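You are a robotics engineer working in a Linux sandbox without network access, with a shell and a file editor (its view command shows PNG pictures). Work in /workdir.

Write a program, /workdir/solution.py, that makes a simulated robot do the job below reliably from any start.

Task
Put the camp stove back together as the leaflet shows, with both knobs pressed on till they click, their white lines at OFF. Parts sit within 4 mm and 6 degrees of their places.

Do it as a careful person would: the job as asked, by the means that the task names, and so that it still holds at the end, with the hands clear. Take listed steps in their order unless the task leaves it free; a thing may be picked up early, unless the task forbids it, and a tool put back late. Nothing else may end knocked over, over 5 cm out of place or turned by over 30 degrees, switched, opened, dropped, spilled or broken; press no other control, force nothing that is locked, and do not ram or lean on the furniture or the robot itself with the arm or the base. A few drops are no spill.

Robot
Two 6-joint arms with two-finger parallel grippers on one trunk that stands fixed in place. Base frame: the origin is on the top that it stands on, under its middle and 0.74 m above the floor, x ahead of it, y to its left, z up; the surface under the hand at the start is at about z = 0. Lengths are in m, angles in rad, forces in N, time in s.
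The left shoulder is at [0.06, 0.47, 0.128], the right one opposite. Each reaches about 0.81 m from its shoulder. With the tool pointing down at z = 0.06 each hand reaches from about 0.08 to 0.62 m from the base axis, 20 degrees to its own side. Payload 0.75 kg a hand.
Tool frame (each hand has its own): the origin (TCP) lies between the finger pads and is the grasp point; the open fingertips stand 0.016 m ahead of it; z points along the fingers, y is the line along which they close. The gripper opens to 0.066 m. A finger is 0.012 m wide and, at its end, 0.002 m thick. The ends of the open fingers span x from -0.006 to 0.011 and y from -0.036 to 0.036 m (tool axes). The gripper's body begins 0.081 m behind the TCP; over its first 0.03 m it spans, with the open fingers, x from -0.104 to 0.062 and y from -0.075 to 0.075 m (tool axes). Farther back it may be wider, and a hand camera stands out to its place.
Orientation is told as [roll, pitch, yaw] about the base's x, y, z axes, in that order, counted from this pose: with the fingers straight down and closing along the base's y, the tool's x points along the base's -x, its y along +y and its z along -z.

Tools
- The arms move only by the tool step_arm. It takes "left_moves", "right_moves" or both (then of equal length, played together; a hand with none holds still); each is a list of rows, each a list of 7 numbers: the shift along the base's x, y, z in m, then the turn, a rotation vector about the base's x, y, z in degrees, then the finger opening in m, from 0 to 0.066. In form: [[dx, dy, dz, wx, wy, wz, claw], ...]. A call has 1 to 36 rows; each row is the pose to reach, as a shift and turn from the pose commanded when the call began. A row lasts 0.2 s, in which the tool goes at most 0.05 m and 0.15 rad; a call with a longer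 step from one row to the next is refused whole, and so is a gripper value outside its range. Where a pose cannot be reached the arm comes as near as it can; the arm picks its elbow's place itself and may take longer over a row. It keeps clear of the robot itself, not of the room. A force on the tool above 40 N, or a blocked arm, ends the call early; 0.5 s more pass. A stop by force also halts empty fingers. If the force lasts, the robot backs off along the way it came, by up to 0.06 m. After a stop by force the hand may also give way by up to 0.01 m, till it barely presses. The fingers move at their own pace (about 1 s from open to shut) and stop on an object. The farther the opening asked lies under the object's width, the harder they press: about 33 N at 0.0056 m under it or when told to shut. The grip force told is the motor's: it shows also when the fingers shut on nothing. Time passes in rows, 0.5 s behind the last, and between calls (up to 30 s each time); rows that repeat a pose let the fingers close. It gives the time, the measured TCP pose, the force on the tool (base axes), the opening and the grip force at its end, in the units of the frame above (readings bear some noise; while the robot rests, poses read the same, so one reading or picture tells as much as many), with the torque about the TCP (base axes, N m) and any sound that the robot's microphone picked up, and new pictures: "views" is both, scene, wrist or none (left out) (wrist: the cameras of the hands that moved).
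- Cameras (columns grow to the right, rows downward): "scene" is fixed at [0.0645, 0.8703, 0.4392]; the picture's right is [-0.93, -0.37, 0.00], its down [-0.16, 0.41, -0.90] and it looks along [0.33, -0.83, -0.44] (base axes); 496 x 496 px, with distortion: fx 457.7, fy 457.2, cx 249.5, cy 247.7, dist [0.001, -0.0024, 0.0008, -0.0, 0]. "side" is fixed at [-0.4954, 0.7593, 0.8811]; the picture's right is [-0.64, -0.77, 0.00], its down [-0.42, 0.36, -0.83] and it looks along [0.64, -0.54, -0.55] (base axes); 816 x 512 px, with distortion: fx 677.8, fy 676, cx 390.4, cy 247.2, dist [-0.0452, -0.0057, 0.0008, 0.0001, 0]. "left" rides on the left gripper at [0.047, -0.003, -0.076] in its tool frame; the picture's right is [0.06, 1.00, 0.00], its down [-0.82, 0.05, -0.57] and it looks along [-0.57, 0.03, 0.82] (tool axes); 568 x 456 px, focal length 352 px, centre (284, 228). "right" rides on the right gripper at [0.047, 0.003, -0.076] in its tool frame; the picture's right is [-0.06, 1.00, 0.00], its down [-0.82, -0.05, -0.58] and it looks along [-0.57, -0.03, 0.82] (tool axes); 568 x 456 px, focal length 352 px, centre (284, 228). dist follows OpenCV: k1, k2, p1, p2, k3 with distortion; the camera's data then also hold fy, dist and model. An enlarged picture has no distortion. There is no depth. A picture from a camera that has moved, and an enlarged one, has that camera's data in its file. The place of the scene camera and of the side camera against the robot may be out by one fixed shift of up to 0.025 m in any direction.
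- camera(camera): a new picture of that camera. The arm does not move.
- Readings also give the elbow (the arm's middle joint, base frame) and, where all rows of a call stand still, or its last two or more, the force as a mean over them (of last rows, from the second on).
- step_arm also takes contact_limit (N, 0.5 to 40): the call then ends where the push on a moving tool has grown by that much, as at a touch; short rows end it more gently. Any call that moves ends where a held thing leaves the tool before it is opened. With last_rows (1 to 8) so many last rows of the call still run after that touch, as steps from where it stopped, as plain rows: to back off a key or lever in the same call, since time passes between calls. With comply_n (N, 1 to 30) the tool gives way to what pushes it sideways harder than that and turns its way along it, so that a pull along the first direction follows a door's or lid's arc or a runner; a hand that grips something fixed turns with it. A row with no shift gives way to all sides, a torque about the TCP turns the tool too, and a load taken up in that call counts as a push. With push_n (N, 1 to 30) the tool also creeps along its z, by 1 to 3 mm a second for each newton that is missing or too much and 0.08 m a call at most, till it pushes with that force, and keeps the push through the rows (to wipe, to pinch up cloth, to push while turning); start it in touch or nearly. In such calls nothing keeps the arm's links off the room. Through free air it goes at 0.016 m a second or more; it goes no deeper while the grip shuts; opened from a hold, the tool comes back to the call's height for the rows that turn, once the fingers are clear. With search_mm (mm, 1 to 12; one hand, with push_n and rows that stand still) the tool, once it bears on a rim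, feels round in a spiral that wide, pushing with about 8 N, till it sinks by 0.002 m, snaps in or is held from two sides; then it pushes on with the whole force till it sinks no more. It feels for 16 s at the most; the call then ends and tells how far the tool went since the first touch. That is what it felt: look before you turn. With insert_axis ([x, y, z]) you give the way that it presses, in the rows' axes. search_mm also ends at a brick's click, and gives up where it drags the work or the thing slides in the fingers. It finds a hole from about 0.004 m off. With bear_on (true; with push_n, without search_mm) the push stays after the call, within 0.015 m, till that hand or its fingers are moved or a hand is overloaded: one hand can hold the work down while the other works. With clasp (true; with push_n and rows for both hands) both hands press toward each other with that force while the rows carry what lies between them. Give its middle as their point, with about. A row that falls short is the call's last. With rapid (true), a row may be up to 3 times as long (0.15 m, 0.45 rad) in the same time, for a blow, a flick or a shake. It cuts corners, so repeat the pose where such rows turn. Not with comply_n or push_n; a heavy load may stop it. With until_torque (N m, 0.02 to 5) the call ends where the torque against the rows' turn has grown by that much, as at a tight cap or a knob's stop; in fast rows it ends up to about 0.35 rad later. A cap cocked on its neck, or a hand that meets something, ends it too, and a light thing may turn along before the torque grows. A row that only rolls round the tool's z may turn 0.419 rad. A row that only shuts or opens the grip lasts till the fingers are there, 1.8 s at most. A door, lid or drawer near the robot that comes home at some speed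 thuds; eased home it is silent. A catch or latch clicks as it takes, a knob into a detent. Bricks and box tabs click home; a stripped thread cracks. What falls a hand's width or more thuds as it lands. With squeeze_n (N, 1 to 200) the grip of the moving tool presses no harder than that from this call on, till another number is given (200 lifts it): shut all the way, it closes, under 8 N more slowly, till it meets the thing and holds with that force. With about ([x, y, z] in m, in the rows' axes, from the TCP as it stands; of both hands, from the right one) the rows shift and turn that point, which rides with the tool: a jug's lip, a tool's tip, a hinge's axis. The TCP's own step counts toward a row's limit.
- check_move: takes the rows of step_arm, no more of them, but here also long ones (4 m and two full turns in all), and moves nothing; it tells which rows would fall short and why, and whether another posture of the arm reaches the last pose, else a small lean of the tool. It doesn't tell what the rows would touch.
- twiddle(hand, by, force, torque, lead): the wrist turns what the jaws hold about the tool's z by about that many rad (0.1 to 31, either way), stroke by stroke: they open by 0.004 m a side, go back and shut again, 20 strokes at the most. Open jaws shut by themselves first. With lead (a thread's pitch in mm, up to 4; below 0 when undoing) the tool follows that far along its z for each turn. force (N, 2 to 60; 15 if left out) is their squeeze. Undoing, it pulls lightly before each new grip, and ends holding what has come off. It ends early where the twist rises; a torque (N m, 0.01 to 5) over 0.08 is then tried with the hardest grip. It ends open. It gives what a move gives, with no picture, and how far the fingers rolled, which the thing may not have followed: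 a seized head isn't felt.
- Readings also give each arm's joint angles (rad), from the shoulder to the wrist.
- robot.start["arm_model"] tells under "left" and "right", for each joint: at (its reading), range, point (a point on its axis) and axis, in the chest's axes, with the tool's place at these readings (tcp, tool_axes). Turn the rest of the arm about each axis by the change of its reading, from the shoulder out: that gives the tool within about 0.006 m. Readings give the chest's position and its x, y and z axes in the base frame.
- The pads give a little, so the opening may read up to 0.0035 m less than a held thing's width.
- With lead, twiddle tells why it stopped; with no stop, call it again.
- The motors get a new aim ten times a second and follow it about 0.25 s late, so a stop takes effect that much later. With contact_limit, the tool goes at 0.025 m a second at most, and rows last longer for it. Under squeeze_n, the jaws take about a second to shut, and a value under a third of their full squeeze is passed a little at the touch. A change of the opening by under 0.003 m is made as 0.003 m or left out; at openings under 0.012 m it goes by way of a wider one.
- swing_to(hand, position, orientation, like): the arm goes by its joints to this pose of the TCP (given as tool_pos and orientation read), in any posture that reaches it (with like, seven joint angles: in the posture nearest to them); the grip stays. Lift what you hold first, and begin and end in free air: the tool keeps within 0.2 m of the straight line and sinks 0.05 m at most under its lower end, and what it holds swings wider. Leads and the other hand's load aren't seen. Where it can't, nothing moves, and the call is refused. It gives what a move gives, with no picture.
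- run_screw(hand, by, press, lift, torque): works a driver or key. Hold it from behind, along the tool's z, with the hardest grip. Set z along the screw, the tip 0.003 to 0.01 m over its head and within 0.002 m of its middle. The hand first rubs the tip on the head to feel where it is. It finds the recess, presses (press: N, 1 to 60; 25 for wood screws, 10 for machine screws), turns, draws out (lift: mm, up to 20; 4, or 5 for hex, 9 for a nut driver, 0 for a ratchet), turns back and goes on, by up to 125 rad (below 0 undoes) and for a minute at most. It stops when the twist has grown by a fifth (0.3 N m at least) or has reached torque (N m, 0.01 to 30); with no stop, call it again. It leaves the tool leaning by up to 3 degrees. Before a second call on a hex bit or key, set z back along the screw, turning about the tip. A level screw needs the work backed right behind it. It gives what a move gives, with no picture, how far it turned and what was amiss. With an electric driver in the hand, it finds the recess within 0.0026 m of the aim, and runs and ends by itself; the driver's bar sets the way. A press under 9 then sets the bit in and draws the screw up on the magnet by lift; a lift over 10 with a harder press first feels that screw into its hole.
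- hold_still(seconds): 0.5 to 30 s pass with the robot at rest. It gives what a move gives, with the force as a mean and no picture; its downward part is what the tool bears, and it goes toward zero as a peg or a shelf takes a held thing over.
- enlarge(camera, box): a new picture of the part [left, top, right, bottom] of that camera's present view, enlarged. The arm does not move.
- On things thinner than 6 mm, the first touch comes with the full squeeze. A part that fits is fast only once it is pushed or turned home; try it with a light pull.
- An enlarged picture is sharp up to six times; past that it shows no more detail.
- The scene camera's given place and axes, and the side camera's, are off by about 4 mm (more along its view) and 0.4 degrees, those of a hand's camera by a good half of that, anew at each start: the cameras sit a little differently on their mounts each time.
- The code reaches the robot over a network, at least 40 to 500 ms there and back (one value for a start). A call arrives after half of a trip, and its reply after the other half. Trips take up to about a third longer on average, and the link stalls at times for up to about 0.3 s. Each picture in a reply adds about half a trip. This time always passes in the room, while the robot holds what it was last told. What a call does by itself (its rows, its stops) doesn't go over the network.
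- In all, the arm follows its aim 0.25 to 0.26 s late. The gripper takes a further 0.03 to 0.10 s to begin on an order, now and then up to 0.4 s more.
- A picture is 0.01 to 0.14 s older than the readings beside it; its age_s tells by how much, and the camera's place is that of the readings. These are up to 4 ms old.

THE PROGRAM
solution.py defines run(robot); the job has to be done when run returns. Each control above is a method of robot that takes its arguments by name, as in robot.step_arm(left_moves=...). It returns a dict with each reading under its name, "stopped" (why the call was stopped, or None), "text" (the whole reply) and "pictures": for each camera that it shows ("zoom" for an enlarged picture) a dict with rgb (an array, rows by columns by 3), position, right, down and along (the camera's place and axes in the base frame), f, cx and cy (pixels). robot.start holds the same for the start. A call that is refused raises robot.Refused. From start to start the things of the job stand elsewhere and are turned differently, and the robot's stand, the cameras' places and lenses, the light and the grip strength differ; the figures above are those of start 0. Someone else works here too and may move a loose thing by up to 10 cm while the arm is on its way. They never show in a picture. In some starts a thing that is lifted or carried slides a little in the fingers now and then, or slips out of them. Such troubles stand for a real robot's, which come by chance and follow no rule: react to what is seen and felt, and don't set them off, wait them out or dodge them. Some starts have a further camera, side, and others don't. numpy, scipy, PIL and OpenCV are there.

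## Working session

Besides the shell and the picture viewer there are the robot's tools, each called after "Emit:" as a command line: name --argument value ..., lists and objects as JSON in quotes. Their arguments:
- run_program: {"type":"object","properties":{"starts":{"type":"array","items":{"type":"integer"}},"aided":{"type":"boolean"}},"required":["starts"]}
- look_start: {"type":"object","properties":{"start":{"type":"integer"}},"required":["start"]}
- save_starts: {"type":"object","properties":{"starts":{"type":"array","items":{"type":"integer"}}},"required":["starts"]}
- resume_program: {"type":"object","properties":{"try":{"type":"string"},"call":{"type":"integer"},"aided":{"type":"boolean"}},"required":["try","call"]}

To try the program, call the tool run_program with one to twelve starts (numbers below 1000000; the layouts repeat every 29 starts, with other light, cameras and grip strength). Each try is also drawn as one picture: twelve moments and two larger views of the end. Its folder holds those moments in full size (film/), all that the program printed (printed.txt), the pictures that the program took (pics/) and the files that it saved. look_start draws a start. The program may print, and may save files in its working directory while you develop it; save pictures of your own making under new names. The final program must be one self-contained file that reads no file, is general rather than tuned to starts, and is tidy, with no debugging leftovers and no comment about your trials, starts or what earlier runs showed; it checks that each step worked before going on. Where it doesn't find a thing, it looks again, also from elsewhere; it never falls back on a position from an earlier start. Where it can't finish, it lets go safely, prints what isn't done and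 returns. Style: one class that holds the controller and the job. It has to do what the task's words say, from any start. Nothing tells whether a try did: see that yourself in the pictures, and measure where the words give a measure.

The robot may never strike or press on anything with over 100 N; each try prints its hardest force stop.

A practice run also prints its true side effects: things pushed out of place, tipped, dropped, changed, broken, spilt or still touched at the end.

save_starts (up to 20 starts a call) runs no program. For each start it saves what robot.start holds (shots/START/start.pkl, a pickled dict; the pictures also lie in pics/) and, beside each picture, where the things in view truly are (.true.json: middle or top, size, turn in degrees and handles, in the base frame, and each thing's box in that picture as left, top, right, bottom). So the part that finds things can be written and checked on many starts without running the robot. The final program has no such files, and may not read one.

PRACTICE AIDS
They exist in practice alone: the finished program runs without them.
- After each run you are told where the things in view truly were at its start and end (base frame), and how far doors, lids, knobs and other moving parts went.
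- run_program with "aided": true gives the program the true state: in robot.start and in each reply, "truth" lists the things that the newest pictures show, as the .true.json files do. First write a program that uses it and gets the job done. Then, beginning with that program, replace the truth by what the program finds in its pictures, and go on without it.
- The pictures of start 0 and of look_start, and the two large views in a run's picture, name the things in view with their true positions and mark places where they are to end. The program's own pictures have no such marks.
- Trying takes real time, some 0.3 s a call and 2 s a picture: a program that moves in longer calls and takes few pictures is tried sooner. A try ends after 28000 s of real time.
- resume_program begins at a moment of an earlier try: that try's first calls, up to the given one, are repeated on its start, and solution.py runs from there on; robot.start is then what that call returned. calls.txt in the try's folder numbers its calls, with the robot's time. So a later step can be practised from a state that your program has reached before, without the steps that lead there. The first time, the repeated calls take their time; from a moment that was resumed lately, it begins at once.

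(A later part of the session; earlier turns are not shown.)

```bash
cd /workdir && cat src/p4.py
```

```text
# ---------------------------------------------------------------- the controller and the job

PLAY = np.array([3.5, 20, 9.5, 5.5, 5.7, 5.5]) / 1000  # how far each joint trails its command while it moves, rad
DROOP = 0.045  # how much lower the tool hangs for each metre of reach
OPEN = 0.066
OVER_ALL = 0.102  # the tool's height at which the fingers pass over any part that lies on the table
DOWNWARD = np.array([0, 0, -1.0])
BLOCKED = 20  # the push at which the hand has surely met something, N
ATTEMPTS = 12

# Ways in which a part may have moved between the pads: its swing (degrees), then its shift along the tool's x and z.
SLIDES = [(0, 0, 0), (0, 0, 6), (0, 6, 0), (0, -6, 0), (12, 0, 0), (-12, 0, 0), (24, 0, 0), (-24, 0, 0)]

# Lookouts: bearing (degrees outward), reach and height about an arm's foot, then the tool's lean and twist.
STOVE_LOOKOUTS = [(-55, 0.37, 0.24, 0, 30), (-48, 0.42, 0.22, 12, -25), (-58, 0.36, 0.2, -5, 0),
                  (-45, 0.3, 0.27, 0, 0), (-65, 0.4, 0.25, 0, 20), (-35, 0.4, 0.25, 5, -20)]
TABLE_LOOKOUTS = [(-72, 0.25, 0.26, 26, 0), (-34, 0.26, 0.27, 22, 0), (-2, 0.25, 0.27, 24, 0), (-2, 0.42, 0.25, 12, 0),
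                  (-17, 0.44, 0.24, 6, 12)]
MORE_LOOKOUTS = [(-45, 0.42, 0.25, 15, 0), (-70, 0.38, 0.25, 20, -30), (-20, 0.33, 0.25, 15, 0), (15, 0.3, 0.25, 20, 0),
                 (-55, 0.24, 0.22, 30, 0), (-10, 0.24, 0.22, 30, 0), (-8, 0.47, 0.21, 0, 0), (-25, 0.47, 0.22, 0, 0)]
PARKED = (-22, 0.33, 0.21, 0, 0)


class Setback(Exception):
    """A step didn't come off."""


class StoveAssembly:
    """Controls the two arms and does the job."""

    def __init__(self, robot):
        self.robot, self.reply = robot, robot.start
        self.arms = [self.new_arm('left', 1), self.new_arm('right', -1)]

    # ------------------------------------------------------------ the arms' state

    def new_arm(self, name, side):
        model = self.reply['arm_model'][name]
        chest = pose(np.transpose(self.reply['chest axes']), self.reply['chest position'])
        points = apply(chest, model['point'])[JOINTS]
        home = chest @ pose(Rotation.from_matrix(np.transpose(model['tool_axes'])).as_matrix(), model['tcp'])
        arm = Rec(name=name, side=side, zero=np.array(model['at'])[JOINTS], limits=np.array(model['range'])[JOINTS].T,
                  points=points, axes=unit(np.array(model['axis'])[JOINTS] @ chest[:3, :3].T), home=home,
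                  length=norm(points[2] - points[1]) + norm(points[4] - points[2]),
                  hand_length=norm(home[:3, 3] - points[4]), state=np.zeros(len(STATE_DOUBT)),
                  doubt=np.diag(STATE_DOUBT ** 2), lead=np.zeros(6), opening=OPEN, sightings=0,
                  camera_located=False, held=None, clicked=False, last_seen=None, misled=[], loose={}, placed={})
        arm.limits[1, 0], arm.limits[:, 4] = WAIST_LIMIT, (WRIST_LIMIT, arm.limits[1, 4] - 0.06)
        self.read(arm)
        shot = self.reply['pictures'][name]
        axes = Rotation.from_matrix(np.c_[shot['right'], shot['down'], shot['along']]).as_matrix()
        arm.mount = inv(chain(arm, arm.q)[0]) @ pose(axes, shot['position'])
        arm.white_balance = np.float32(shot['rgb'].mean() / shot['rgb'].mean((0, 1)))
        return arm

    def read(self, arm):
        """Takes over the newest readings of an arm."""
        reading = lambda key: self.reply[f'{arm.name}_{key}']
        tool = pose(Rotation.from_euler('xyz', reading('orientation')).as_matrix(), reading('tool_pos')) @ DOWN
        angles = np.array(reading('joint angles'))[JOINTS]
        q = joints_for(arm, tool, angles)
        arm.q = angles if q is None or abs(q - angles).max() > 0.02 else q
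        arm.width, arm.force = reading('gripper_width'), np.array(reading('contact_force'))

    def other(self, arm):
        return self.arms[arm is self.arms[0]]

    def tool(self, arm):
        return true_tool(arm, arm.q)

    def seat(self, arm, part, seen_by=None):
        """Where that arm's part belongs, by the calibration of the arm that looks at it."""
        return stove_pose((seen_by or arm).state) @ shift(part.place[0] * MM, arm.side * part.place[1] * MM, part.seat)

    def installed(self, seen_by):
        """The parts that are already on the stove, each with its pose by the calibration of that arm."""
        return [(part, self.seat(arm, part, seen_by)) for arm in self.arms for part in arm.placed.values()]

    # ------------------------------------------------------------ moving

    def commands(self, arm, path):
        """The poses to command, from the present one on, to lead the joints along a path, and the lead at its end.

        Each joint is commanded ahead by the play that its friction gives it."""
        def command(q):
            T = chain(arm, q)[0]
            return shift(z=DROOP * norm(T[:2, 3] - arm.points[0, :2])) @ T

        lead, last, poses = arm.lead, arm.q, [command(arm.q + arm.lead)]
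        for q in path:
            lead, last, before = np.clip(lead + q - last, -PLAY, PLAY), q, poses[-1]
            move = gap(before, command(q + lead))
            count = int(max(norm(move[:3]) / 0.147, norm(move[3:]) / 0.049)) + 1
            poses += [nudge(before, k / count * move) for k in range(1, count + 1)]
        return poses, lead

    def drive(self, paths, views='none', **options):
        """Leads arms along paths of joint readings, given as (arm, path)."""
        plans = [self.commands(arm, path) for arm, path in paths]
        count = max(len(poses) for poses, _ in plans)
        for first in range(0, count - 1, 36):
            moves = {}
            for (arm, _), (poses, _) in zip(paths, plans):
                start, *rest = (poses + poses[-1:] * count)[first:min(first + 37, count)]
                moves[f'{arm.name}_moves'] = [
                    np.r_[(T - start)[:3, 3], turn_vector((T @ inv(start))[:3, :3]) / DEG, arm.opening].tolist()
                    for T in rest]
            try:
                self.reply = self.robot.step_arm(**moves, views=views, **options)
            except self.robot.Refused as refusal:
                raise Setback(f'a move was refused: {refusal}') from refusal
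            trouble = self.reply['stopped'] or next((key for key in self.reply if 'out of reach' in key), None)
            for (arm, path), (_, lead) in zip(paths, plans):
                self.read(arm)
                left_over = np.clip(path[-1] + lead - arm.q, -PLAY, PLAY)
                arm.lead = np.zeros(6) if trouble else np.where(abs(lead) >= PLAY, lead, left_over)
                if arm.held and (arm.width < 1 * MM or 'left the tool' in (trouble or '')):
                    arm.last_seen, arm.held = self.tool(arm) @ arm.held.T, None
                    raise Setback('it slipped out of the fingers')
            if trouble and 'search_mm' not in options:
                raise Setback(trouble)

    def joints(self, arm, T, q=None):
        q = aim(arm, T, q)
        if q is None:
            raise Setback('a pose is out of reach')
        return q

    def straight(self, arm, goal):
        """The joint path on which the tool goes straight to goal."""
        start, path = self.tool(arm), [arm.q]
        move = gap(start, goal)
        count = int(max(norm(move[:3]) / 0.11, norm(move[3:]) / 0.015)) + 1
        for share in np.arange(1, count + 1) / count:
            path.append(self.joints(arm, nudge(start, share * move), path[-1]))
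        return path[1:]

    def sweep(self, arm, q, end):
        """The path on which the joints go evenly from q to end, the tool sinking no lower than on a straight line."""
        poses = [true_tool(arm, q + share * (end - q)) for share in np.linspace(0, 1, 7)]
        moves = np.array([gap(a, b) for a, b in zip(poses, poses[1:])])
        count = int(6 * max(norm(moves[:, :3], axis=1).max() / 0.135, norm(moves[:, 3:], axis=1).max() / 0.044)) + 1
        path = []
        for share in np.r_[np.arange(0.5, count), count] / count:
            angles = q + share * (end - q)
            T = true_tool(arm, angles)
            sag = (1 - share) * poses[0][2, 3] + share * poses[-1][2, 3] - T[2, 3]
            raised = aim(arm, shift(z=sag) @ T, angles) if sag > MM else None
            path.append(angles if raised is None else raised)
        return path

    def within_reach(self, arm, T):
        """The pose T, drawn toward the arm's foot or away from it as far as the arm needs."""
        outward, outline = np.r_[unit(T[:2, 3] - arm.points[0, :2]), 0], cloud(hand(OPEN))
        for _ in range(60):
            if stretch(arm, T) > arm.length - 22 * MM:
                T = shift(*-3 * MM * outward) @ T
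            elif self.own_room(arm, T, outline) < 10 * MM:
                T = shift(*3 * MM * outward) @ T
            else:
                break
        return T

    def raised(self, arm, q, height, inward=0):
        """The joints with the tool drawn inward and brought up to a height, or as near to it as they can."""
        T = true_tool(arm, q)
        T = shift(*-inward * unit(T[:2, 3] - arm.points[0, :2])) @ T
        for rise in [*np.arange(height - T[2, 3], MM, -0.02), 0]:
            higher = aim(arm, self.within_reach(arm, shift(z=rise) @ T), q)
            if higher is not None:
                return higher
        return q

    def route(self, arm, goal):
        """A joint path to goal, over whatever stands in the way."""
        end = self.joints(arm, goal)
        if not arm.sightings:
            return self.sweep(arm, arm.q, end)
        room = self.room(arm)
        ends = [true_tool(arm, q) for q in (arm.q, end)]
        at_ends = [room(T) - 2 * MM for T in ends]

        def spare(T):
            """The room left at T beyond what is needed, which is less only close to a tight end."""
            return room(T) - min(22 * MM, *(least + 0.3 * norm((T - E)[:3, 3]) for least, E in zip(at_ends, ends)))

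        low, high = sorted(T[2, 3] for T in ends)
        ways = [(height, inward) for height in [low, *(high + np.arange(0, 0.15, 0.025))] for inward in (0, 0.06, 0.12)]
        routes = []
        for height, inward in sorted(ways, key=lambda way: way[0] + 0.7 * way[1]):
            up, down = (q if T[2, 3] >= height else self.raised(arm, q, height) for q, T in zip((arm.q, end), ends))
            middle = [self.raised(arm, (up + down) / 2, height, inward)] if inward else []
            stops = [arm.q, up, *middle, down, end]
            legs = [self.sweep(arm, a, b) for a, b in zip(stops, stops[1:]) if abs(a - b).max() > 0.002]
            path = [q for leg in legs for q in leg] or [end]
            routes.append((min(spare(true_tool(arm, q)) for q in path), path))
            if routes[-1][0] >= 0:
                break
        return max(routes, key=lambda route: route[0])[1]

    def travel(self, *goals):
        """Brings arms, given as (arm, tool pose), to their goals."""
        self.drive([(arm, self.route(arm, goal)) for arm, goal in goals])

    def glide(self, arm, goal):
        self.drive([(arm, self.straight(arm, goal))])

    def step(self, arm, point, move, rot):
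        """Shifts a point that rides with the tool by a small move, and turns the tool toward the orientation rot.

        Joints that would first have to take up their play are spared where a slight lean does as well."""
        riding = lambda x: true_tool(arm, arm.q + x) @ shift(*point)
        now, before = riding(0), arm.q
        error, J = gap(now, pose(rot, now[:3, 3] + move)), slopes(now, riding, 6)
        weights = np.repeat([0.015 * (1 + (norm(error[:3]) / DEG) ** 4), 1], 3) ** 2
        change = np.linalg.solve(J, error)
        for _ in range(2):
            slack = 1.5 * (PLAY - np.sign(change) * arm.lead)
            change = np.linalg.solve(J.T * weights @ J + np.diag(slack ** 2), J.T * weights @ error)
        self.drive([(arm, [before + change])])
        arm.lead = np.where(abs(arm.q - before) > 0.004, np.sign(arm.q - before) * PLAY, arm.lead)

    def approach(self, arm, goal, point, way):
        """Brings the tool to goal along a direction, in ever shorter steps that each take out the sideways error of a
        point that rides with it. Returns how far that point is left short, and how far aside."""
        def errors():
            error = apply(goal, point) - apply(self.tool(arm), point)
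            return error @ way, error - (error @ way) * way

        ahead, aside = errors()
        allowance = max(ahead, 0) + 20 * MM
        for _ in range(16):
            if ahead < 1 * MM and (norm(aside) < 1 * MM or ahead < -2 * MM) or allowance < 0:
                break
            stride = ahead / np.ceil(ahead / np.clip(0.5 * ahead, 4.5 * MM, 25 * MM)) if ahead > 1 * MM else 0
            self.step(arm, point, aside + stride * way, goal[:3, :3])
            (ahead, aside), allowance = errors(), allowance - max(stride, norm(aside))
            if -arm.force @ way > BLOCKED:
                break
        return ahead, norm(aside)

    def set_fingers(self, arm, opening):
        arm.opening = opening
        self.drive([(arm, [arm.q])])

    def let_go(self, arm):
        """Opens the fingers a little, draws them back from the thing and lifts the hand."""
        arm.held = None
        self.set_fingers(arm, min(OPEN, arm.width + 15 * MM))
        if self.tool(arm)[2, 3] < 0.19:
            self.glide(arm, self.within_reach(arm, self.tool(arm) @ shift(z=-0.035)))
        arm.opening = OPEN
        self.drive([(arm, self.sweep(arm, arm.q, self.raised(arm, arm.q, min(self.tool(arm)[2, 3] + 0.04, 0.24))))])

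    def lookout(self, arm, bearing, reach, height, lean, twist):
        """The tool's pose for a lookout; it leans less where the wrist can't bend so far."""
        foot = shift(*arm.points[0, :2]) @ spin(z=arm.side * bearing * DEG)
        upright = foot @ shift(reach, 0, height) @ spin(z=arm.side * twist * DEG) @ DOWN
        poses = [self.within_reach(arm, upright @ spin(y=(lean - less) * DEG)) for less in (0, 4, 8, 12, 16)]
        return next((T for T in poses if aim(arm, T) is not None), poses[-1])

    def lookout_at(self, arm, point, distance, lean):
        """A tool pose from which the camera has a point well in view."""
        bearing = np.arctan2(*(point - arm.points[0])[1::-1])
        bearing = arm.side * max(arm.side * bearing, -70 * DEG)
        return self.within_reach(arm, shift(*point) @ spin(z=bearing) @ DOWN @ spin(y=lean * DEG) @ shift(z=-distance))

    def park(self, *arms):
        self.travel(*[(arm, self.lookout(arm, *PARKED)) for arm in arms])

    # ------------------------------------------------------------ keeping clear

    def own_room(self, arm, T, outline):
        """How far the hand is from the arm's foot, and the upper arm from the walls, with the tool at T."""
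        foot = distance(FOOT, apply(T, outline) - (*arm.points[0, :2], 0))
        if not arm.sightings:
            return foot
        return min(foot, distance(WALLS, apply(inv(stove_pose(arm.state)), [elbow_corner(arm, T)])) - 55 * MM)
< truncated lines 280-517 >
...her, arm) @ self.tool(arm)))
                pic = covered(pic, [(shape, inv(self.camera(watcher, pic)) @ T) for shape, T in things])
            views.append((pic, self.shared(arm, watcher) @ self.camera(watcher, pic)))
        return views

    def measure_held(self, arm, watchers):
        """Measures how the part sits in the fingers, where it may have slid or swung between the pads."""
        held, views = arm.held, self.stove_views(arm, watchers)
        views = [(pic, inv(self.tool(arm)) @ cam) for pic, cam in views]
        slid = lambda x: nudge(shift(*PAD), x) @ shift(*-PAD) @ held.T
        J = slopes(held.T, slid, 6)
        doubt = J @ spread((1.5, 5, 1.5), (4, 0.7, 4)) @ J.T
        fits = []
        for pitch, x, z in SLIDES:
            T = slid(np.array([0, pitch * DEG, 0, x * MM, 0, z * MM]))
            fits.append(fit_face(views[1], held.part, T) if held.part.shape is SHIELD else
                        fit_shape(views, held.part.shape, T, doubt, (16, 10, 5, 3, 2), step=1.0 * MM))
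            if merit(fits[-1]) > 0.65:
                break
        best = max(fits, key=merit)
        if merit(best) > 0.4:
            held.T = best.T
        if tilt(held.T @ held.plan.hold) > 22 * DEG:
            raise Setback('it has swung in the fingers')
        return merit(best) > 0.4

    def misfit(self, arm, item=None):
        """How far a loose part, or else the held one, is from its seat: sideways, upward, and by which angle."""
        part, T = (item.part, item.T) if item else (arm.held.part, self.tool(arm) @ arm.held.T)
        D = inv(self.seat(arm, part)) @ T
        askew = 0 if len(part.turns) > 4 else min(abs(np.angle(np.exp(1j * (heading(D) - part.turns)))))
        return norm(apply(D, (0, 0, part.height / 2))[:2]), D[2, 3], max(tilt(D), askew)

    def seated(self, arm, item=None):
        aside, up, angle = self.misfit(arm, item)
        return aside < 3.2 * MM and -4 * MM < up < 2.5 * MM and angle < 4.5 * DEG

    # ------------------------------------------------------------ choosing a grasp

    def cheapest(self, arm, options, room):
        """The best of some options, each a cost, a key and the tool's poses for it, the one at the work first."""
        def strain(poses):
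            T = poses[0]
            outward = unit(T[:2, 3] - arm.points[0, :2])
            spare = arm.length - max(stretch(arm, P) for P in poses)
            return (0.5 * np.arccos(np.clip(-unit(T[:2, 0]) @ outward, -1, 1)) ** 2 / np.pi + 2 * tilt(T @ DOWN) ** 2
                    + (3 * max(0, 1 - spare / 0.03) ** 2 if spare > 8 * MM and T[2, 2] < -0.4 else np.inf))

        best, options = (np.inf, None), [(cost + strain(poses), key, poses) for cost, key, poses in options]
        for cost, key, poses in sorted(options, key=lambda option: option[0]):
            if cost >= best[0]:
                break
            cost += room(poses)
            if cost < best[0] and all(aim(arm, T) is not None for T in poses):
                best = cost, key
        return best

    def pick_poses(self, part, T, hold):
        """The tool's poses to take a part: on it, just clear of it, looking at it, and with it lifted."""
        lowest = apply(T, part.points)[:, 2].min()
        grasp = shift(z=max(PLATE_HEIGHT - lowest, 0) if lowest > 0.04 else 0) @ T @ hold
        depth = (part.height - hold[2, 3] if hold[2, 2] < -0.8 else part.radius) + 16 * MM
        lift = max(0.04 - lowest, part.entry + 0.018)
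        return grasp, grasp @ shift(z=-depth - 10 * MM), grasp @ shift(z=-depth - 0.045), shift(z=lift) @ grasp

    def place_poses(self, part, T, hold):
        """The tool's poses to put a part in: seated, hovering, and drawn back empty."""
        return T @ hold, shift(z=part.hover) @ T @ hold, T @ hold @ shift(z=-0.035)

    def rests(self, arm, part, hold, lean):
        """Ways to stand a part on the free spot of the plate, each a cost and a pose counted from the part's seat.

        Where the hand can't lean far enough to bring it upright, it is left on its edge, from which it tips over."""
        spot, ways = shift(*np.subtract(REST, part.place) * (MM, arm.side * MM), -part.seat), []
        for tip in {max(abs(lean) - most * DEG, 0) for most in (30, 45, 60)}:
            T = spin(*-np.sign(lean) * tip * hold[:3, 1])
            edge = part.points[apply(T, part.points)[:, 2].argmin()]
            T = shift(*edge * (1, 1, 0) - apply(T, edge)) @ T
            if tip < 95 * DEG:
                cost = 1.5 + tip + 4 * (tip > 80 * DEG)
                ways += [(cost, spot @ spin(z=angle * DEG) @ T) for angle in range(0, 360, 15)]
        return ways

    def plan(self, arm, item):
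        """Chooses how to hold a part, so that the hand has room and reach both where it lies and where it goes."""
        part, seat = item.part, self.seat(arm, item.part)
        rooms = {opening: self.room(arm, opening, item) for opening in {style.opening for style in part.grips}}
        outlines = {opening: np.vstack([solid.corners for solid in hand(opening)]) for opening in rooms}
        lowest = apply(item.T, part.points)[:, 2].min()
        floor = PLATE_HEIGHT if lowest > 0.04 else min(lowest + 3 * MM, BOARD_HEIGHT)
        squeeze = lambda gap, wanted: 4 * max(0, 1 - gap / wanted) ** 2 + 20 * (gap < 0)

        def at_pick(poses):
            below = apply(poses[0], outlines[style.opening])[:, 2].min() - floor
            return squeeze(min(map(rooms[style.opening], poses)), 15 * MM) + squeeze(below, 5 * MM)

        def at_seat(poses):
            return squeeze(min(map(rooms[style.opening], poses)) + 5 * MM, 12 * MM)

        turns = [(0, spin(z=angle)) for angle in part.turns]
        rocked = [(0.8, S @ spin(x=s * 3.5 * DEG)) for _, S in turns for s in SIDES if part.shape is SHIELD]
        stances = turns + [(cost, S) for cost, S in rocked if tilt(item.T @ S) < 5.5 * DEG]
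        best = 20, None
        for style, lean in ((style, lean) for style in part.grips for lean in style.leans):
            hold, least = style.hold(lean), 3 * lean ** 2 if style.firm else 1.5
            if least >= best[0]:
                continue
            options = [(cost, S, self.pick_poses(part, item.T @ S, hold)) for cost, S in stances]
            pick = self.cheapest(arm, options, at_pick)
            if least + pick[0] < best[0]:
                targets = [(least, S) for _, S in turns] if style.firm else self.rests(arm, part, hold, lean)
                options = [(cost, S, self.place_poses(part, seat @ S, hold)) for cost, S in targets]
                place = self.cheapest(arm, options, at_seat)
                if pick[0] + place[0] < best[0]:
                    best = pick[0] + place[0], Rec(style=style, hold=hold, stance=pick[1], target=place[1])
        if not best[1]:
            self.forget(arm, item)
            raise Setback('there is no room to take it')
        return best[1]

    # ------------------------------------------------------------ the steps

    def visit(self, arm, item):
        """Brings the open hand over a part and inspects it."""
        part, arm.opening = item.part, OPEN
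        if part.shape is SHIELD:
            self.travel((arm, self.lookout_at(arm, apply(item.T, (0, 0, part.height / 2)), 0.13, -25)))
        else:
            plan = self.plan(arm, item)
            above = self.pick_poses(part, item.T @ plan.stance, plan.hold)[2]
            self.travel((arm, self.within_reach(arm, shift(z=max(OVER_ALL - above[2, 3], 0)) @ above)))
        self.inspect(arm, item)

    def pick(self, arm, item):
        """Takes a part that has just been visited, and lifts it."""
        part, plan = item.part, self.plan(arm, item)
        poses = lambda: self.pick_poses(part, item.T @ plan.stance, plan.hold)
        arm.opening = plan.style.opening
        if norm(gap(self.tool(arm), poses()[2])[:3]) > 20 * DEG:
            self.travel((arm, poses()[2]))
        self.glide(arm, poses()[1])
        self.refit(arm, item)
        grasp, _, _, lifted = poses()
        short, aside = self.approach(arm, grasp, PAD, grasp[:3, 2])
        if short > 4 * MM or aside > 4 * MM:
            raise Setback('the fingers did not get to it')
        self.set_fingers(arm, 0)
        if not max(plan.style.width - 4.5 * MM, 1 * MM) < arm.width < plan.style.width + 2 * MM:
            raise Setback('the fingers missed it')
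        squared = nudge(plan.hold, gap(grasp, self.tool(arm)) * (0, 1, 0, 1, 0, 1))
        arm.held = Rec(part=part, T=inv(squared), plan=plan, origin=item.T @ plan.stance)
        arm.clicked &= part.shape is not KNOB
        del arm.loose[part.name]
        self.glide(arm, lifted)

    def sink(self, arm, goal):
        """Lowers the held part straight down to the height that it has with the tool at goal, letting it be guided."""
        depth = (self.tool(arm) - goal)[2, 3]
        count = int(np.ceil(depth / (7 * MM)))
        for _ in range(count):
            self.step(arm, arm.held.T[:3, 3], depth / count * DOWNWARD, self.tool(arm)[:3, :3])

    def press_on(self, arm):
        """Lets the held knob feel for its spindle, and presses it down till it clicks."""
        for force in (20, 30):
            self.drive([(arm, [arm.q] * 8)], push_n=force, search_mm=5, insert_axis=DOWNWARD.tolist())
            arm.clicked = any(sound in str(self.reply.get('heard')) for sound in ('snap', 'click'))
            if arm.clicked or not 0 < self.misfit(arm)[1] < 7 * MM:
                break
        return arm.clicked

    def insert(self, arm, watchers, goal):
        """Lowers the hovering part into its seat; goal(height) is the tool's pose with the part that high above it."""
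        held, part = arm.held, arm.held.part
        lower = lambda height: self.approach(arm, goal(height), held.T[:3, 3], DOWNWARD)
        measured = self.measure_held(arm, watchers)
        lower(part.entry + 10 * MM)
        if not (self.measure_held(arm, watchers) or measured) or lower(part.entry + 3 * MM)[1] > 1.8 * MM:
            return False
        if part.shape is KNOB:
            return self.press_on(arm)
        if part.shape is SHIELD:
            self.sink(arm, goal(part.entry - 9 * MM))
            self.measure_held(arm, watchers)
            _, up, angle = self.misfit(arm)
            if up > part.entry - 4 * MM or angle > 4 * DEG:
                return False
            lower(5 * MM)
        for depth in (1 * MM, 3 * MM):
            if self.misfit(arm)[1] > 1 * MM:
                self.sink(arm, goal(-depth))
        self.measure_held(arm, watchers)
        return self.seated(arm)

    def place(self, arm):
        """Carries the held part to the stove, puts it in, lets go and looks how it sits."""
        held, part = arm.held, arm.held.part
        seat = lambda: self.seat(arm, part) @ held.plan.target
        if not held.plan.style.firm:
            self.set_down(arm, seat())
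            return self.let_go(arm)
        goal = lambda height: shift(z=height) @ seat() @ inv(held.T)
        goals = [(arm, goal(part.hover))]
        if part.shape is SHIELD:
            across = stove_pose(self.other(arm).state) @ shift(SLOT[0] * MM, -0.06 * arm.side, 0.16)
            across = across @ spin(z=arm.side * np.pi / 2) @ DOWN @ spin(y=-20 * DEG)
            goals.append((self.other(arm), self.within_reach(self.other(arm), across)))
        watchers = [watcher for watcher, _ in goals]
        self.travel(*goals)
        for _ in range(4):
            if self.insert(arm, watchers, goal):
                break
            self.glide(arm, shift(z=goal(part.hover)[2, 3] - self.tool(arm)[2, 3]) @ self.tool(arm))
        else:
            raise Setback('it would not go into its seat')
        self.let_go(arm)
        arm.last_seen = seat()
        views = self.stove_views(arm, watchers)
        fit = fit_face(views[1], part, seat()) if part.shape is SHIELD else fit_placed(views, part, seat())
        if merit(fit) > 0.35:
            arm.loose[part.name] = Rec(part=part, T=fit.T)
        if len(watchers) > 1:
            self.park(self.other(arm))

    def set_down(self, arm, T):
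        """Sets the held part down at T, with the hand turned as planned even if the part has swung."""
        held, part, arm.last_seen = arm.held, arm.held.part, T
        grasp = T @ held.plan.hold
        planned, now = apply(T, part.points), apply(grasp @ held.T, part.points)
        goal = shift(*(planned - now).mean(0)[:2], max(planned[:, 2].min() - now[:, 2].min(), -3 * MM)) @ grasp
        self.travel((arm, self.within_reach(arm, shift(z=part.entry + 0.03) @ goal)))
        self.glide(arm, shift(z=part.entry + 0.015) @ goal)
        self.approach(arm, goal, held.T[:3, 3], DOWNWARD)

    def put_back(self, arm):
        """Sets down what the hand holds where it was taken."""
        if arm.held:
            self.set_down(arm, arm.held.origin)
            arm.loose[arm.held.part.name] = Rec(part=arm.held.part, T=arm.held.origin)

    def recover(self, arm):
        """After a setback: sets down what the hand holds, and draws the hands clear. Each gets a second try."""
        for action, one in [(self.put_back, arm), (self.let_go, arm), (self.park, self.other(arm))]:
            for _ in range(2):
                with suppress(Setback):
                    action(one)
                    break

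    def install(self, arm, part):
        """Puts one part in its place, starting over till it is seen to sit there."""
        arm.misled = []
        done = lambda item: self.seated(arm, item) and (arm.clicked or part.shape is not KNOB)
        for _ in range(ATTEMPTS):
            try:
                item = self.locate(arm, part)
                if not done(item):
                    self.visit(arm, item)
                if done(item):
                    arm.placed[part.name], arm.last_seen = arm.loose.pop(part.name).part, None
                    with suppress(Setback):
                        self.park(arm)
                    return
                self.pick(arm, item)
                self.place(arm)
            except Setback as setback:
                print(f'Setback with the {arm.name} {part.name}: {setback}')
                self.recover(arm)
        raise Setback(f'the {arm.name} {part.name} could not be put in its place')

    def run(self):
        """Does the job in the leaflet's order. If anything stops it, the hands let go and what is left is told."""
        try:
            self.calibrate()
            self.survey()
            for part in PARTS:
                for arm in self.arms:
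                    self.install(arm, part)
        except Exception as trouble:
            print('Stopped:', trouble)
            for arm in self.arms:
                self.recover(arm)
        missing = [f'{arm.name} {part.name}' for part in PARTS for arm in self.arms if part.name not in arm.placed]
        print('Not done: ' + ', '.join(missing) if missing else 'The stove is assembled.')


def run(robot):
    StoveAssembly(robot).run()
```

```bash
cd /workdir && sed -n 278,520p src/p4.py
```

```text
            return foot
        return min(foot, distance(WALLS, apply(inv(stove_pose(arm.state)), [elbow_corner(arm, T)])) - 55 * MM)

    def room(self, arm, opening=None, without=None):
        """A function that tells how far the hand, with what it holds, is from other things at a tool pose."""
        stove, held = stove_pose(arm.state), arm.held
        things = [apply(item.T, item.part.points) for item in arm.loose.values() if item is not without]
        things += [apply(T, part.points) for part, T in self.installed(arm)]
        things = np.vstack(things + [apply(stove, cloud(POSTS + JETS + SPINDLES))])
        solids = hand(arm.width if opening is None else opening)
        outline = np.vstack([cloud(solids)] + ([apply(held.T, held.part.points)] if held else []))

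        def clearance(T):
            near = apply(inv(T), things[norm(things - T[:3, 3], axis=1) < 0.22])
            gaps = [distance(solids, near), distance(FIXTURES, apply(inv(stove) @ T, outline)),
                    self.own_room(arm, T, outline)]
            if held:
                gaps.append(distance(held.part.bulk, apply(inv(held.T), near)))
            return min(gaps)
        return clearance

    # ------------------------------------------------------------ seeing the stove

    def picture(self, arm, hide_fingers=True):
        shot = self.reply['pictures'][arm.name]
        hidden = np.ones(shot['rgb'].shape[:2], np.uint8)
        hidden[4:-4, 4:-4] = 0
        pic = Rec(smooth=cv2.GaussianBlur(shot['rgb'] * arm.white_balance, (0, 0), 0.7), hidden=hidden, q=arm.q,
                  f=shot['f'], centre=np.array([shot['cx'], shot['cy']]) - 0.5)
        return covered(pic, [(fingers(arm.width), inv(arm.mount))], 5) if hide_fingers else pic

    def look(self, *arms):
        """New pictures from the hands' cameras."""
        self.drive([(arm, [arm.q]) for arm in arms], views='wrist')
        return [self.picture(arm) for arm in arms]

    def camera(self, arm, pic):
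        return true_tool(arm, pic.q) @ arm.mount

    def views(self, arm, pictures):
        return [(pic, self.camera(arm, pic)) for pic in pictures]

    def locate_camera(self, arm):
        """Finds where the camera sits on the hand from the outline of the open fingers."""
        fit = fit_shape([(self.picture(arm, False), arm.mount)], fingers(arm.width)[:2], np.eye(4), spread(0.12, 5),
                        (30, 20, 12, 6, 3, 2), step=0.7 * MM)
        if fit.support > 0.5:
            arm.mount, arm.camera_located = inv(fit.T) @ arm.mount, True

    def expect(self, arm, pic):
        """The stove's pose in a picture by the arm's calibration, its covariance, and its slopes by the state."""
        seen = lambda x: inv(true_tool(arm, pic.q, arm.state + x) @ arm.mount) @ stove_pose(arm.state + x)
        J = slopes(seen(0), seen, len(arm.state))
        return seen(0), J @ arm.doubt @ J.T + J[:, HAND] @ spread(0.06, 0.2) @ J[:, HAND].T, J

    def learn(self, arm, pic, T):
        """Updates the arm's calibration on a picture that shows the stove at about T in the camera's frame."""
        arm.doubt = arm.doubt + np.diag(STATE_DRIFT ** 2)
        expected, doubt, J = self.expect(arm, pic)
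        fit = fit_shape([(pic, np.eye(4))], STOVE, T, doubt, (3, 2), expected)
        gain = arm.doubt @ J.T @ inv(doubt)
        arm.state, arm.doubt = arm.state + gain @ gap(expected, fit.T), arm.doubt - gain @ (doubt - fit.doubt) @ gain.T

    def sight_stove(self, arm, pic):
        """Refines the calibration on what the picture shows of the stove, which may have been pushed a little.
        Tells whether it was seen."""
        things = [(part.shape, T) for part, T in self.installed(arm)]
        things += [(owner.held.part.shape, self.shared(arm, owner) @ self.tool(owner) @ owner.held.T)
                   for owner in self.arms if owner.held]
        pic = covered(pic, [(shape, inv(self.camera(arm, pic)) @ T) for shape, T in things])
        views, (expected, doubt, _) = [(pic, np.eye(4))], self.expect(arm, pic)
        fit = fit_shape(views, STOVE, expected, doubt, (10, 6, 3, 2))
        if fit.count < 0.65 * fit.total:
            pushed = fit_shape(views, STOVE, expected, doubt + spread((0, 0, 1.5), (8, 8, 0)), (24, 12, 6, 3, 2))
            if pushed.count > max(1.25 * fit.count, 0.5 * pushed.total, 50):
                fit = pushed
                for one in self.arms:
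                    one.doubt[PLACE, PLACE] += np.diag([8 * MM, 8 * MM, 1.5 * DEG]) ** 2
        if fit.count < 0.5 * fit.total + 5:
            return False
        self.learn(arm, pic, fit.T)
        return True

    def shared(self, arm, owner):
        """Takes poses by the calibration of owner to those by that of arm, by way of the stove."""
        return stove_pose(arm.state) @ inv(stove_pose(owner.state))

    def find_stove(self, arm, pic):
        """Looks for the stove anywhere in the picture and calibrates on it."""
        views, cam = [(pic, np.eye(4))], self.camera(arm, pic)
        fits = [fit_shape(views, STOVE, T, spread(2, 8), (10, 6, 3, 2)) for T in stove_guesses(pic, cam)]
        best = max(fits, key=lambda fit: fit.count * fit.support, default=None)
        if not best or best.support < 0.45 or best.count < 100:
            return False
        place = (cam @ best.T)[:2, 3]
        if not arm.sightings or norm(place - arm.state[PLACE][:2]) > 0.05:
            arm.doubt[PLACE], arm.doubt[:, PLACE] = 0, 0
            arm.doubt[PLACE, PLACE] = np.diag(STATE_DOUBT[PLACE] ** 2)
            arm.state[PLACE], arm.sightings = (*place, 0), 0
        self.learn(arm, pic, best.T)
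        arm.sightings += 1
        return True

    def calibrate(self):
        """Finds the stove, and learns from several views of it where each hand really is."""
        for arm in self.arms:
            self.locate_camera(arm)
        for number, view in enumerate(STOVE_LOOKOUTS, 1):
            self.travel(*[(arm, self.lookout(arm, *view)) for arm in self.arms])
            for arm, pic in zip(self.arms, self.look(*self.arms)):
                if not arm.camera_located:
                    self.locate_camera(arm)
                if not self.find_stove(arm, pic) and arm.sightings:
                    arm.sightings += self.sight_stove(arm, pic)
            if number >= 3 and all(arm.sightings >= 3 for arm in self.arms):
                return
        if not all(arm.sightings for arm in self.arms):
            raise Setback('the stove was not found')

    # ------------------------------------------------------------ seeing the parts

    def search(self, arm, part, views, lost=False):
        """Looks for a part in views of the arm's half of the work; notes it and tells whether it was seen.

        A part that is lost may also lie on the stove, and any way up."""
        stove, known = inv(stove_pose(arm.state)), arm.loose.get(part.name)
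        levels = [6 * MM] + [PLATE_HEIGHT + height * MM for height in {3, 16, 30, part.seat / MM} if lost]

        def allowed(places, level):
            x, y = np.moveaxis(places @ stove[:2, :2].T + stove[:2, 3], -1, 0)
            borne = (abs(x) < 0.135) & (abs(y) < 0.215) if level > 0.05 else (x < -0.14) | (abs(y) > 0.222)
            reach = norm(places - arm.points[0, :2], axis=-1)
            off_robot = (reach > 0.1) & (norm(places, axis=-1) > 0.13)
            near = norm(places - known.T[:2, 3], axis=-1) < 0.13 if known else True
            return borne & near & off_robot & (reach < 0.66) & (y * arm.side > -0.05) & (abs(y) < 0.65) & (x < 0.37)

        def fit_at(group, T, thorough=False):
            group = sorted(group, key=lambda view: -shown(view, part, T) ** 2 / norm((view[1] - T)[:3, 3]))[:2]
            fit = fit_part(group, part, T, thorough)
            misled = sum(norm(fit.T[:2, 3] - place) < 15 * MM for place in arm.misled)
            taken = any(not lost or item.part.small and merit(fit_part(group, item.part, item.T)) > 0.5
                        for item in arm.loose.values() if item is not known and norm((fit.T - item.T)[:2, 3]) < 25 * MM)
            fit.count *= misled < 2 and not taken and credible(group, part, fit)
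            return fit

        fits = [fit_at(views, T) for T in (arm.last_seen, self.seat(arm, part)) if T is not None and lost]
        middle = arm.points[0, :2] + (0.27, -0.13 * arm.side)
        for group in [views] + [[view] for view in views if len(views) > 1]:
            for level in levels:
                for T in part_guesses(group, part, middle, level, lambda places: allowed(places, level)):
                    fit = fit_at(group, T)
                    if allowed(fit.T[:2, 3], level):
                        fits.append(fit)
                        if merit(fit) > 0.62:
                            break
            fits.sort(key=merit, reverse=True)
            if lost and fits and merit(fits[0]) < 0.62:
                fits = [fit_at(views, fit.T, True) for fit in fits[:4]]
            best = max(fits, key=merit, default=None)
            if best and merit(best) > 0.5:
                arm.loose[part.name] = Rec(part=part, T=best.T)
                return True
        return False

    def survey(self):
        """Looks over the table on both sides and notes where the parts lie."""
        pictures = []
        for view in TABLE_LOOKOUTS:
            self.travel(*[(arm, self.lookout(arm, *view)) for arm in self.arms])
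            pictures.append(self.look(*self.arms))
        for arm, own in zip(self.arms, zip(*pictures)):
            for pic in own:
                self.sight_stove(arm, pic)
            for part in PARTS:
                self.search(arm, part, self.views(arm, own))

    def locate(self, arm, part):
        """The part as last seen. If it is lost, the arm looks for it round that place and then all over its side."""
        if part.name in arm.loose:
            return arm.loose[part.name]
        goals = [self.lookout(arm, *view) for view in TABLE_LOOKOUTS + MORE_LOOKOUTS]
        if arm.last_seen is not None:
            place = arm.last_seen[:2, 3]
            goals.sort(key=lambda T: norm(apply(T, (-0.05, 0, 0.23))[:2] - place))
            goals.insert(0, self.lookout_at(arm, np.r_[place - 0.05 * unit(place - arm.points[0, :2]), 0], 0.23, 0))
        arm.opening, room = OPEN, self.room(arm, OPEN)
        for goal in (T for T in goals if room(T) > 15 * MM and aim(arm, T) is not None):
            self.travel((arm, goal))
            pic, = self.look(arm)
            self.sight_stove(arm, pic)
            if self.search(arm, part, self.views(arm, [pic]), lost=True):
                return arm.loose[part.name]
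        arm.misled = []
        raise Setback('it is nowhere to be seen')

    def forget(self, arm, item):
        arm.last_seen = arm.loose.pop(item.part.name).T

    def inspect(self, arm, item):
        """Looks from above at a part and at what lies round it, for any of it may have been moved."""
        views, part = self.views(arm, self.look(arm)), item.part
        fit = fit_part(views, part, item.T)
        if merit(fit) < part.sure:
            fit = fit_part(views, part, item.T, True)
        there = merit(fit) > (0.55 if part.shape is SHIELD else 0.4) and credible(views, part, fit)
        if there:
            item.T = fit.T
        else:
            self.forget(arm, item)
            arm.misled.append(item.T[:2, 3])
            self.search(arm, part, views, lost=True)
        for other in [other for other in arm.loose.values() if other.part is not part]:
            if merit(fit_part(views, other.part, other.T)) > 0.4 or self.search(arm, other.part, views):
                continue
            if other.part.shape is SUPPORT and shown(views[0], other.part, other.T) > 0.3:
                self.forget(arm, other)
                self.locate(arm, other.part)
                raise Setback('something next to it was moved')
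        if not there:
            raise Setback('it is not where it was')

    def refit(self, arm, item):
        """Measures a part from close by."""
        part = item.part
        fit = fit_part(self.views(arm, self.look(arm)), part, item.T)
        if len(part.turns) > 4:
            fit.T = fit.T @ spin(z=-heading(inv(item.T) @ fit.T))
        if merit(fit) < (0.2 if part.shape is SHIELD else 0.4) or norm(gap(item.T, fit.T)[:3]) > 20 * DEG:
            self.forget(arm, item)
            raise Setback('it is not where it was')
        item.T = fit.T

    def stove_views(self, arm, watchers):
        """New views from the watching arms, calibrated on the stove and given in the frame of arm."""
        views = []
        for watcher, pic in zip(watchers, self.look(*watchers)):
            self.sight_stove(watcher, pic)
            if watcher is not arm:
                things = [(part.shape, T) for part, T in self.installed(watcher)]
                things.append((hand(arm.width), self.shared(watcher, arm) @ self.tool(arm)))
                pic = covered(pic, [(shape, inv(self.camera(watcher, pic)) @ T) for shape, T in things])
            views.append((pic, self.shared(arm, watcher) @ self.camera(watcher, pic)))
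        return views
```

```bash
cd /workdir && cat src/p3.py
```

```text
# ---------------------------------------------------------------- searching pictures for the parts

GRID, CELLS, RIM = 2 * MM, 340, 56


def circle(radius, height, weight, count=24):
    """Probes (x, y, z, weight) round a circle; a weight of None asks for an edge that runs along it."""
    return [(radius * np.cos(a), radius * np.sin(a), height, (weight or np.exp(-2j * a)) / count)
            for a in np.linspace(0, 2 * np.pi, count, endpoint=False)]


def even(points, weight):
    """Probes that share a weight evenly."""
    return [(*p, weight / len(points)) for p in points]


def crossed(points):
    """The points, and the same points with x and y swapped."""
    return [p for x, y, z in points for p in ((x, y, z), (y, x, z))]


def trait(name, rgb):
    """How much each pixel of a view from above has a colour; for 'edge', its edge as a vector of twice the angle."""
    r, g, b = np.moveaxis(rgb, 2, 0) + 8
    if name == 'edge':
        dx, dy = (cv2.Sobel(np.log(rgb + 8), cv2.CV_32F, *axis) / 8 for axis in ((1, 0), (0, 1)))
        dx, dy = (dx ** 2 - dy ** 2).mean(2), 2 * (dx * dy).mean(2)
        size = np.hypot(dx, dy) + 0.025 ** 2
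        return cv2.GaussianBlur(dx / size, (0, 0), 0.6) + 1j * cv2.GaussianBlur(dy / size, (0, 0), 0.6)
    if name == 'dark':
        return np.clip(2.2 - 2.6 * g / cv2.morphologyEx(g, cv2.MORPH_CLOSE, np.ones((41, 41))), 0, 1)
    if name == 'red':
        return np.clip(r / np.maximum(g, b) - 1.6, 0, 1)
    if name == 'yellow':
        return np.clip(2.5 * (np.minimum(r, g) / b - 1.2), 0, 1)
    return np.clip(3 * (g / r - 1.38), 0, 1)


def view_from_above(views, name, corner, height):
    """A trait of the pictures, laid out on a level grid; each place is taken from the nearest pictures of it."""
    size = CELLS + 2 * RIM
    cells = np.array([[GRID, 0, corner[0]], [0, GRID, corner[1]], [0, 0, height], [0, 0, 1]])
    v, u = np.mgrid[:size, :size].astype(np.float32)
    total, weights = 0, 1e-9
    for pic, cam in views:
        H = np.array([[pic.f, 0, pic.centre[0]], [0, pic.f, pic.centre[1]], [0, 0, 1]]) @ inv(cam)[:3] @ cells
        image, seen = (cv2.warpPerspective(source, H, (size, size), flags=cv2.WARP_INVERSE_MAP | cv2.INTER_LINEAR)
                       for source in (pic.smooth, 1 - pic.hidden))
        x, y, z = ((cam[:3, 3] - cells[:3, 2]) / GRID).astype(np.float32)
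        weight = cv2.erode(seen, np.ones((3, 3))) * (H[2, 0] * u + H[2, 1] * v + H[2, 2] > 0.03)
        weight = weight * (z ** 2 / ((u - x) ** 2 + (v - y) ** 2 + z ** 2)) ** 6
        total, weights = total + weight * trait(name, image), weights + weight
    return total / weights


def part_guesses(views, part, middle, level, allowed):
    """Upright poses near middle at which a part on that level would look most like what the pictures show."""
    corner = middle - (CELLS / 2 + RIM) * GRID
    places = corner + GRID * (np.mgrid[:CELLS, :CELLS][::-1].transpose(1, 2, 0) + RIM)
    guesses = []
    for name, probes in part.traits.items():
        layers = {z: view_from_above(views, name, corner, level + z * MM) for z in {probe[2] for probe in probes}}
        scores = np.zeros((len(part.headings), CELLS, CELLS), np.float32)
        for score, angle in zip(scores, part.headings):
            for x, y, z, weight in probes:
                at = (x + 1j * y) * np.exp(1j * angle) * MM / GRID
                u, v = round(at.real) + RIM, round(at.imag) + RIM
                score += (weight * layers[z][v:v + CELLS, u:u + CELLS]).real
        best = scores.max(0) * allowed(places)
        for _ in range(3):
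            v, u = np.unravel_index(best.argmax(), best.shape)
            if best[v, u] > 0.15:
                guesses.append(shift(*places[v, u], level) @ spin(z=part.headings[scores[:, v, u].argmax()]))
            best[norm(places - places[v, u], axis=2) < 0.03] = 0
    return guesses


def colours(views, T, points):
    """The colours that the pictures show at points (mm) of a thing at T."""
    found = [np.zeros((0, 3))]
    for pic, cam in views:
        Q = apply(inv(cam) @ T, np.array(points)[:, :3].real * MM)
        u, v = project(pic, Q[unhidden(pic, Q)]).round().astype(int).T
        found.append(pic.smooth[v, u])
    return np.vstack(found)


def credible(views, part, fit):
    """Whether a fitted part has the right colour and, if it seems to lie over, an outline on all sides."""
    for name in ('red', 'yellow', 'green'):
        own = [probe for probe in part.traits.get(name, ()) if probe[3] > 0]
        found = colours(views, fit.T, own or circle(16, 9, 1))
        if (own or part.small) and bool(own) != (len(found) > 0 and trait(name, found[None]).mean() > 0.3):
            return False
    return tilt(fit.T) < 30 * DEG or fit.least_support > 0.1


def shown(view, part, T):
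    """The share of a part at T that falls on the usable part of a view."""
    return unhidden(view[0], apply(inv(view[1]) @ T, part.points)).mean()


def grip(point, width, opening, about=0, firm=True):
    """A way to hold a part at a point: what the fingers close on there and what they come with (mm).

    hold(lean) is the tool's pose on the part, leaning about the line on which the fingers close; the point is mirrored
    where the hand would else lean over the part's middle. A grip that isn't firm enough to put the part in serves to
    stand it where it can be taken better, and may come from any side."""
    def hold(lean):
        x, y, z = np.multiply(point, MM)
        return (shift(x if lean >= 0 else -x, y, z) @ spin(z=about * DEG) @ DOWN @ spin(y=lean)
                @ shift(*-PAD) @ shift(z=-4 * MM * np.sin(abs(lean))))
    leans = sorted(range(-30, 31, 10) if firm else range(-135, 136, 15), key=abs)
    return Rec(hold=hold, leans=np.array(leans) * DEG, width=width * MM, opening=opening * MM, firm=firm)


def kind(name, shape, place, seat, entry, grips, turns, traits, headings=(0,), small=False, hover=0, sure=0.62):
    """A kind of part.

    place is where it belongs on the left half of the stove, seat how high, and entry how far above that it first
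    meets something (mm). turns is the number of headings at which it looks the same. traits tells how it is
    recognised, and sure above which merit a fit is trusted. A small part may lie tilted, and may land any way up
    if it falls."""
    points = cloud(shape)
    knocks = tipped((45, 8), (90, 12), (135, 8), (160, 6), (180, 1)) if small else tipped((12, 8), (25, 12))
    return Rec(name=name, shape=shape, place=place, seat=seat * MM, entry=entry * MM, hover=max(hover, entry + 30) * MM,
               grips=grips, turns=np.arange(turns) * 2 * np.pi / turns, traits=traits,
               headings=np.array(headings) * DEG, small=small, sure=sure, knocks=knocks, points=points,
               radius=points[:, 0].max(), height=points[:, 2].max(),
               bulk=[block(*np.c_[points.min(0), points.max(0)] / MM)])


ON_BARS = crossed([(x, y, z) for x in (-60, -45, -30, -15, 15, 30, 45, 60)
                   for y, z in ((-LEG, 54), (0, 63), (LEG, 54))])
OFF_BARS = crossed([(x, y, 54) for x in (-33, 33) for y in (-80, -52, -14, 14, 52, 80)])
ON_SHIELD = [(x, 0, z) for x in (-76, -50, -25, 0, 25, 50, 76) for z in (40, 84)]
OFF_SHIELD = [(x, 0, 106) for x in (-70, -35, 0, 35, 70)] + [(x, 0, z) for x in (-95, 95) for z in (40, 84)]

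# The parts of each burner, in the order in which the leaflet has them put on.
PARTS = [
    kind('drip ring', DRIP_RING, BURNER, seat=0, entry=10, turns=24, sure=0.4,
         grips=[grip((0, s * 57.8, 11), 4.5, 22) for s in SIDES],
         traits={'edge': circle(59.5, 18, None, 48) + circle(17, 2, None)}),
    kind('burner base', BASE, BURNER, seat=10, entry=12, turns=24, small=True,
         grips=[grip((0, 0, 11), 48, 66), grip((0, 0, 9), 48, 66, firm=False)],
         traits={'edge': circle(23.6, 19, None) + circle(18.5, 19, None) + circle(7, 13, None, 12)}),
    kind('flame ring', FLAME_RING, BURNER, seat=23, entry=6, turns=24, small=True,
         grips=[grip((0, 0, 12), 54, 66), grip((0, 0, 10), 54, 66, firm=False)],
         traits={'yellow': circle(20, 17, 1) + circle(36, 17, -1),
                 'edge': circle(26.6, 17, None) + circle(14, 17, None)}),
    kind('burner disc', DISC, BURNER, seat=34, entry=6, turns=24, small=True,
         grips=[grip((0, 0, 11), 57, 66), grip((0, 0, 9), 57, 66, firm=False)],
         traits={'dark': circle(22, 13, 0.6) + circle(8, 13, 0.4, 8) + circle(36, 13, -1)}),
    kind('pan support', SUPPORT, BURNER, seat=0, entry=6, turns=4, headings=range(-45, 45, 5),
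         grips=[grip((15, 0, 60), 5.8, 28)], hover=62, sure=0.4,
         traits={'dark': even(ON_BARS, 1) + even(OFF_BARS, -1)}),
    kind('knob', KNOB, SPINDLE, seat=0, entry=12, turns=1, small=True, hover=60,
         grips=[grip((0, 0, 17), 11.2, 28, a) for a in (0, 180)]
         + [grip((0, 0, 8), 35.8, 52, a, firm=False) for a in range(0, 360, 30)],
         traits={'red': circle(13, 13, 0.7, 12) + circle(5, 13, 0.3, 6) + circle(30, 13, -1)}),
    kind('wind shield', SHIELD, SLOT, seat=0, entry=35, turns=2, headings=range(0, 180, 6),
         grips=[grip((0, 0, 77), 3, 28)],
         traits={'green': even(ON_SHIELD, 1) + even(OFF_SHIELD, -1)}),
]


def merit(fit):
    """From 0 to 1, how well a fitted shape explains the pictures."""
    return min(fit.count / (fit.total + 25), fit.support + 0.2)


def fit_part(views, part, T, thorough=False):
    """Fits a part that stands at about T. With thorough, it may as well have been knocked any way."""
    standing = (4, 1.5, 4) if part.shape is SHIELD else (1.5, 1.5, 4)
    doubt = spread(10 if part.small or thorough else standing, 6)
    close = norm((views[0][1] - T)[:3, 3]) < 0.2 + part.radius
    reaches = (18, 12, 5, 3) if close else (9, 5, 3)

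    def best_of(starts, reaches):
        fits = [fit_shape(views, part.shape, T, doubt, reaches, step=2.5 * MM) for T in starts]
        return max(fits, key=lambda fit: merit(fit) - min(0.1 * tilt(fit.T), 0.05))

    pivot = shift(z=part.height - 10 * MM)
    level = shift(*(T @ pivot)[:3, 3]) @ spin(z=heading(T))
    tips = tipped((0, 1), (20, 6)) * part.small + part.knocks * thorough
    twists = np.arange(0, 180, 60 if part.shape is KNOB else 180) * DEG
    starts = [T] + [level @ A @ spin(z=twist) @ inv(pivot) for A in tips for twist in twists]
    if part.shape is SHIELD:
        starts += [T @ shift(z=z) @ spin(x=s * 4 * DEG) @ shift(z=-z) for s in SIDES for z in (0, part.height)]
    if part.shape is DRIP_RING:
        starts += [T @ shift(*s * axis) for axis in 5 * MM * np.eye(3) for s in SIDES]
    best = best_of(starts, reaches)
    if part.shape is KNOB:
        best = best_of([best.T @ spin(z=angle * DEG) for angle in range(0, 360, 20)], (7, 4, 3))
    for _ in range(5 * thorough):
        if not 0.15 < merit(best) < 0.6:
            break
        jolts = [s * x for x in np.diag([10 * DEG] * 3 + [0.2 * part.radius] * 3) for s in SIDES]
        before, best = best, best_of([nudge(best.T @ pivot, x) @ inv(pivot) for x in jolts], reaches)
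        if merit(best) < merit(before) + 0.01:
            best = before
            break
    fits = [best]
    if part.small and (close or thorough):
        over = best.T @ shift(z=part.height) @ spin(x=np.pi)
        fits += [best_of([over @ shift(z=z * MM) for z in (-12, -6, 0, 6, 12)], reaches)]
    fits = [fit_shape(views, part.shape, fit.T, doubt, (3, 2)) for fit in fits]
    return max(fits, key=lambda fit: fit.count - 0.3 * fit.total - 4 * (fit.T[:3, 2] @ T[:3, 2] < 0))


def fit_placed(views, part, T):
    """Fits a part that has been let go at T, where it is taken to be unless another pose fits clearly better."""
    near, free = fit_shape(views, part.shape, T, spread(1, 1.5), (5, 3, 2)), fit_part(views, part, T)
    return free if merit(free) > merit(near) + 0.08 else near


def fit_face(view, part, T):
    """Fits a flat part in a view of its face, which tells well only how it lies within its own plane."""
    fit = fit_shape([view], part.shape, T, spread((0.3, 5, 0.3), (4, 3, 4)), (16, 10, 5, 3, 2), step=1.0 * MM)
    moved = gap(T, fit.T)
    fit.T, fit.support = nudge(T, moved * (0, 1, 0, 1, 0, 1)), fit.support * (abs(moved[4]) < 7 * MM)
    return fit
```

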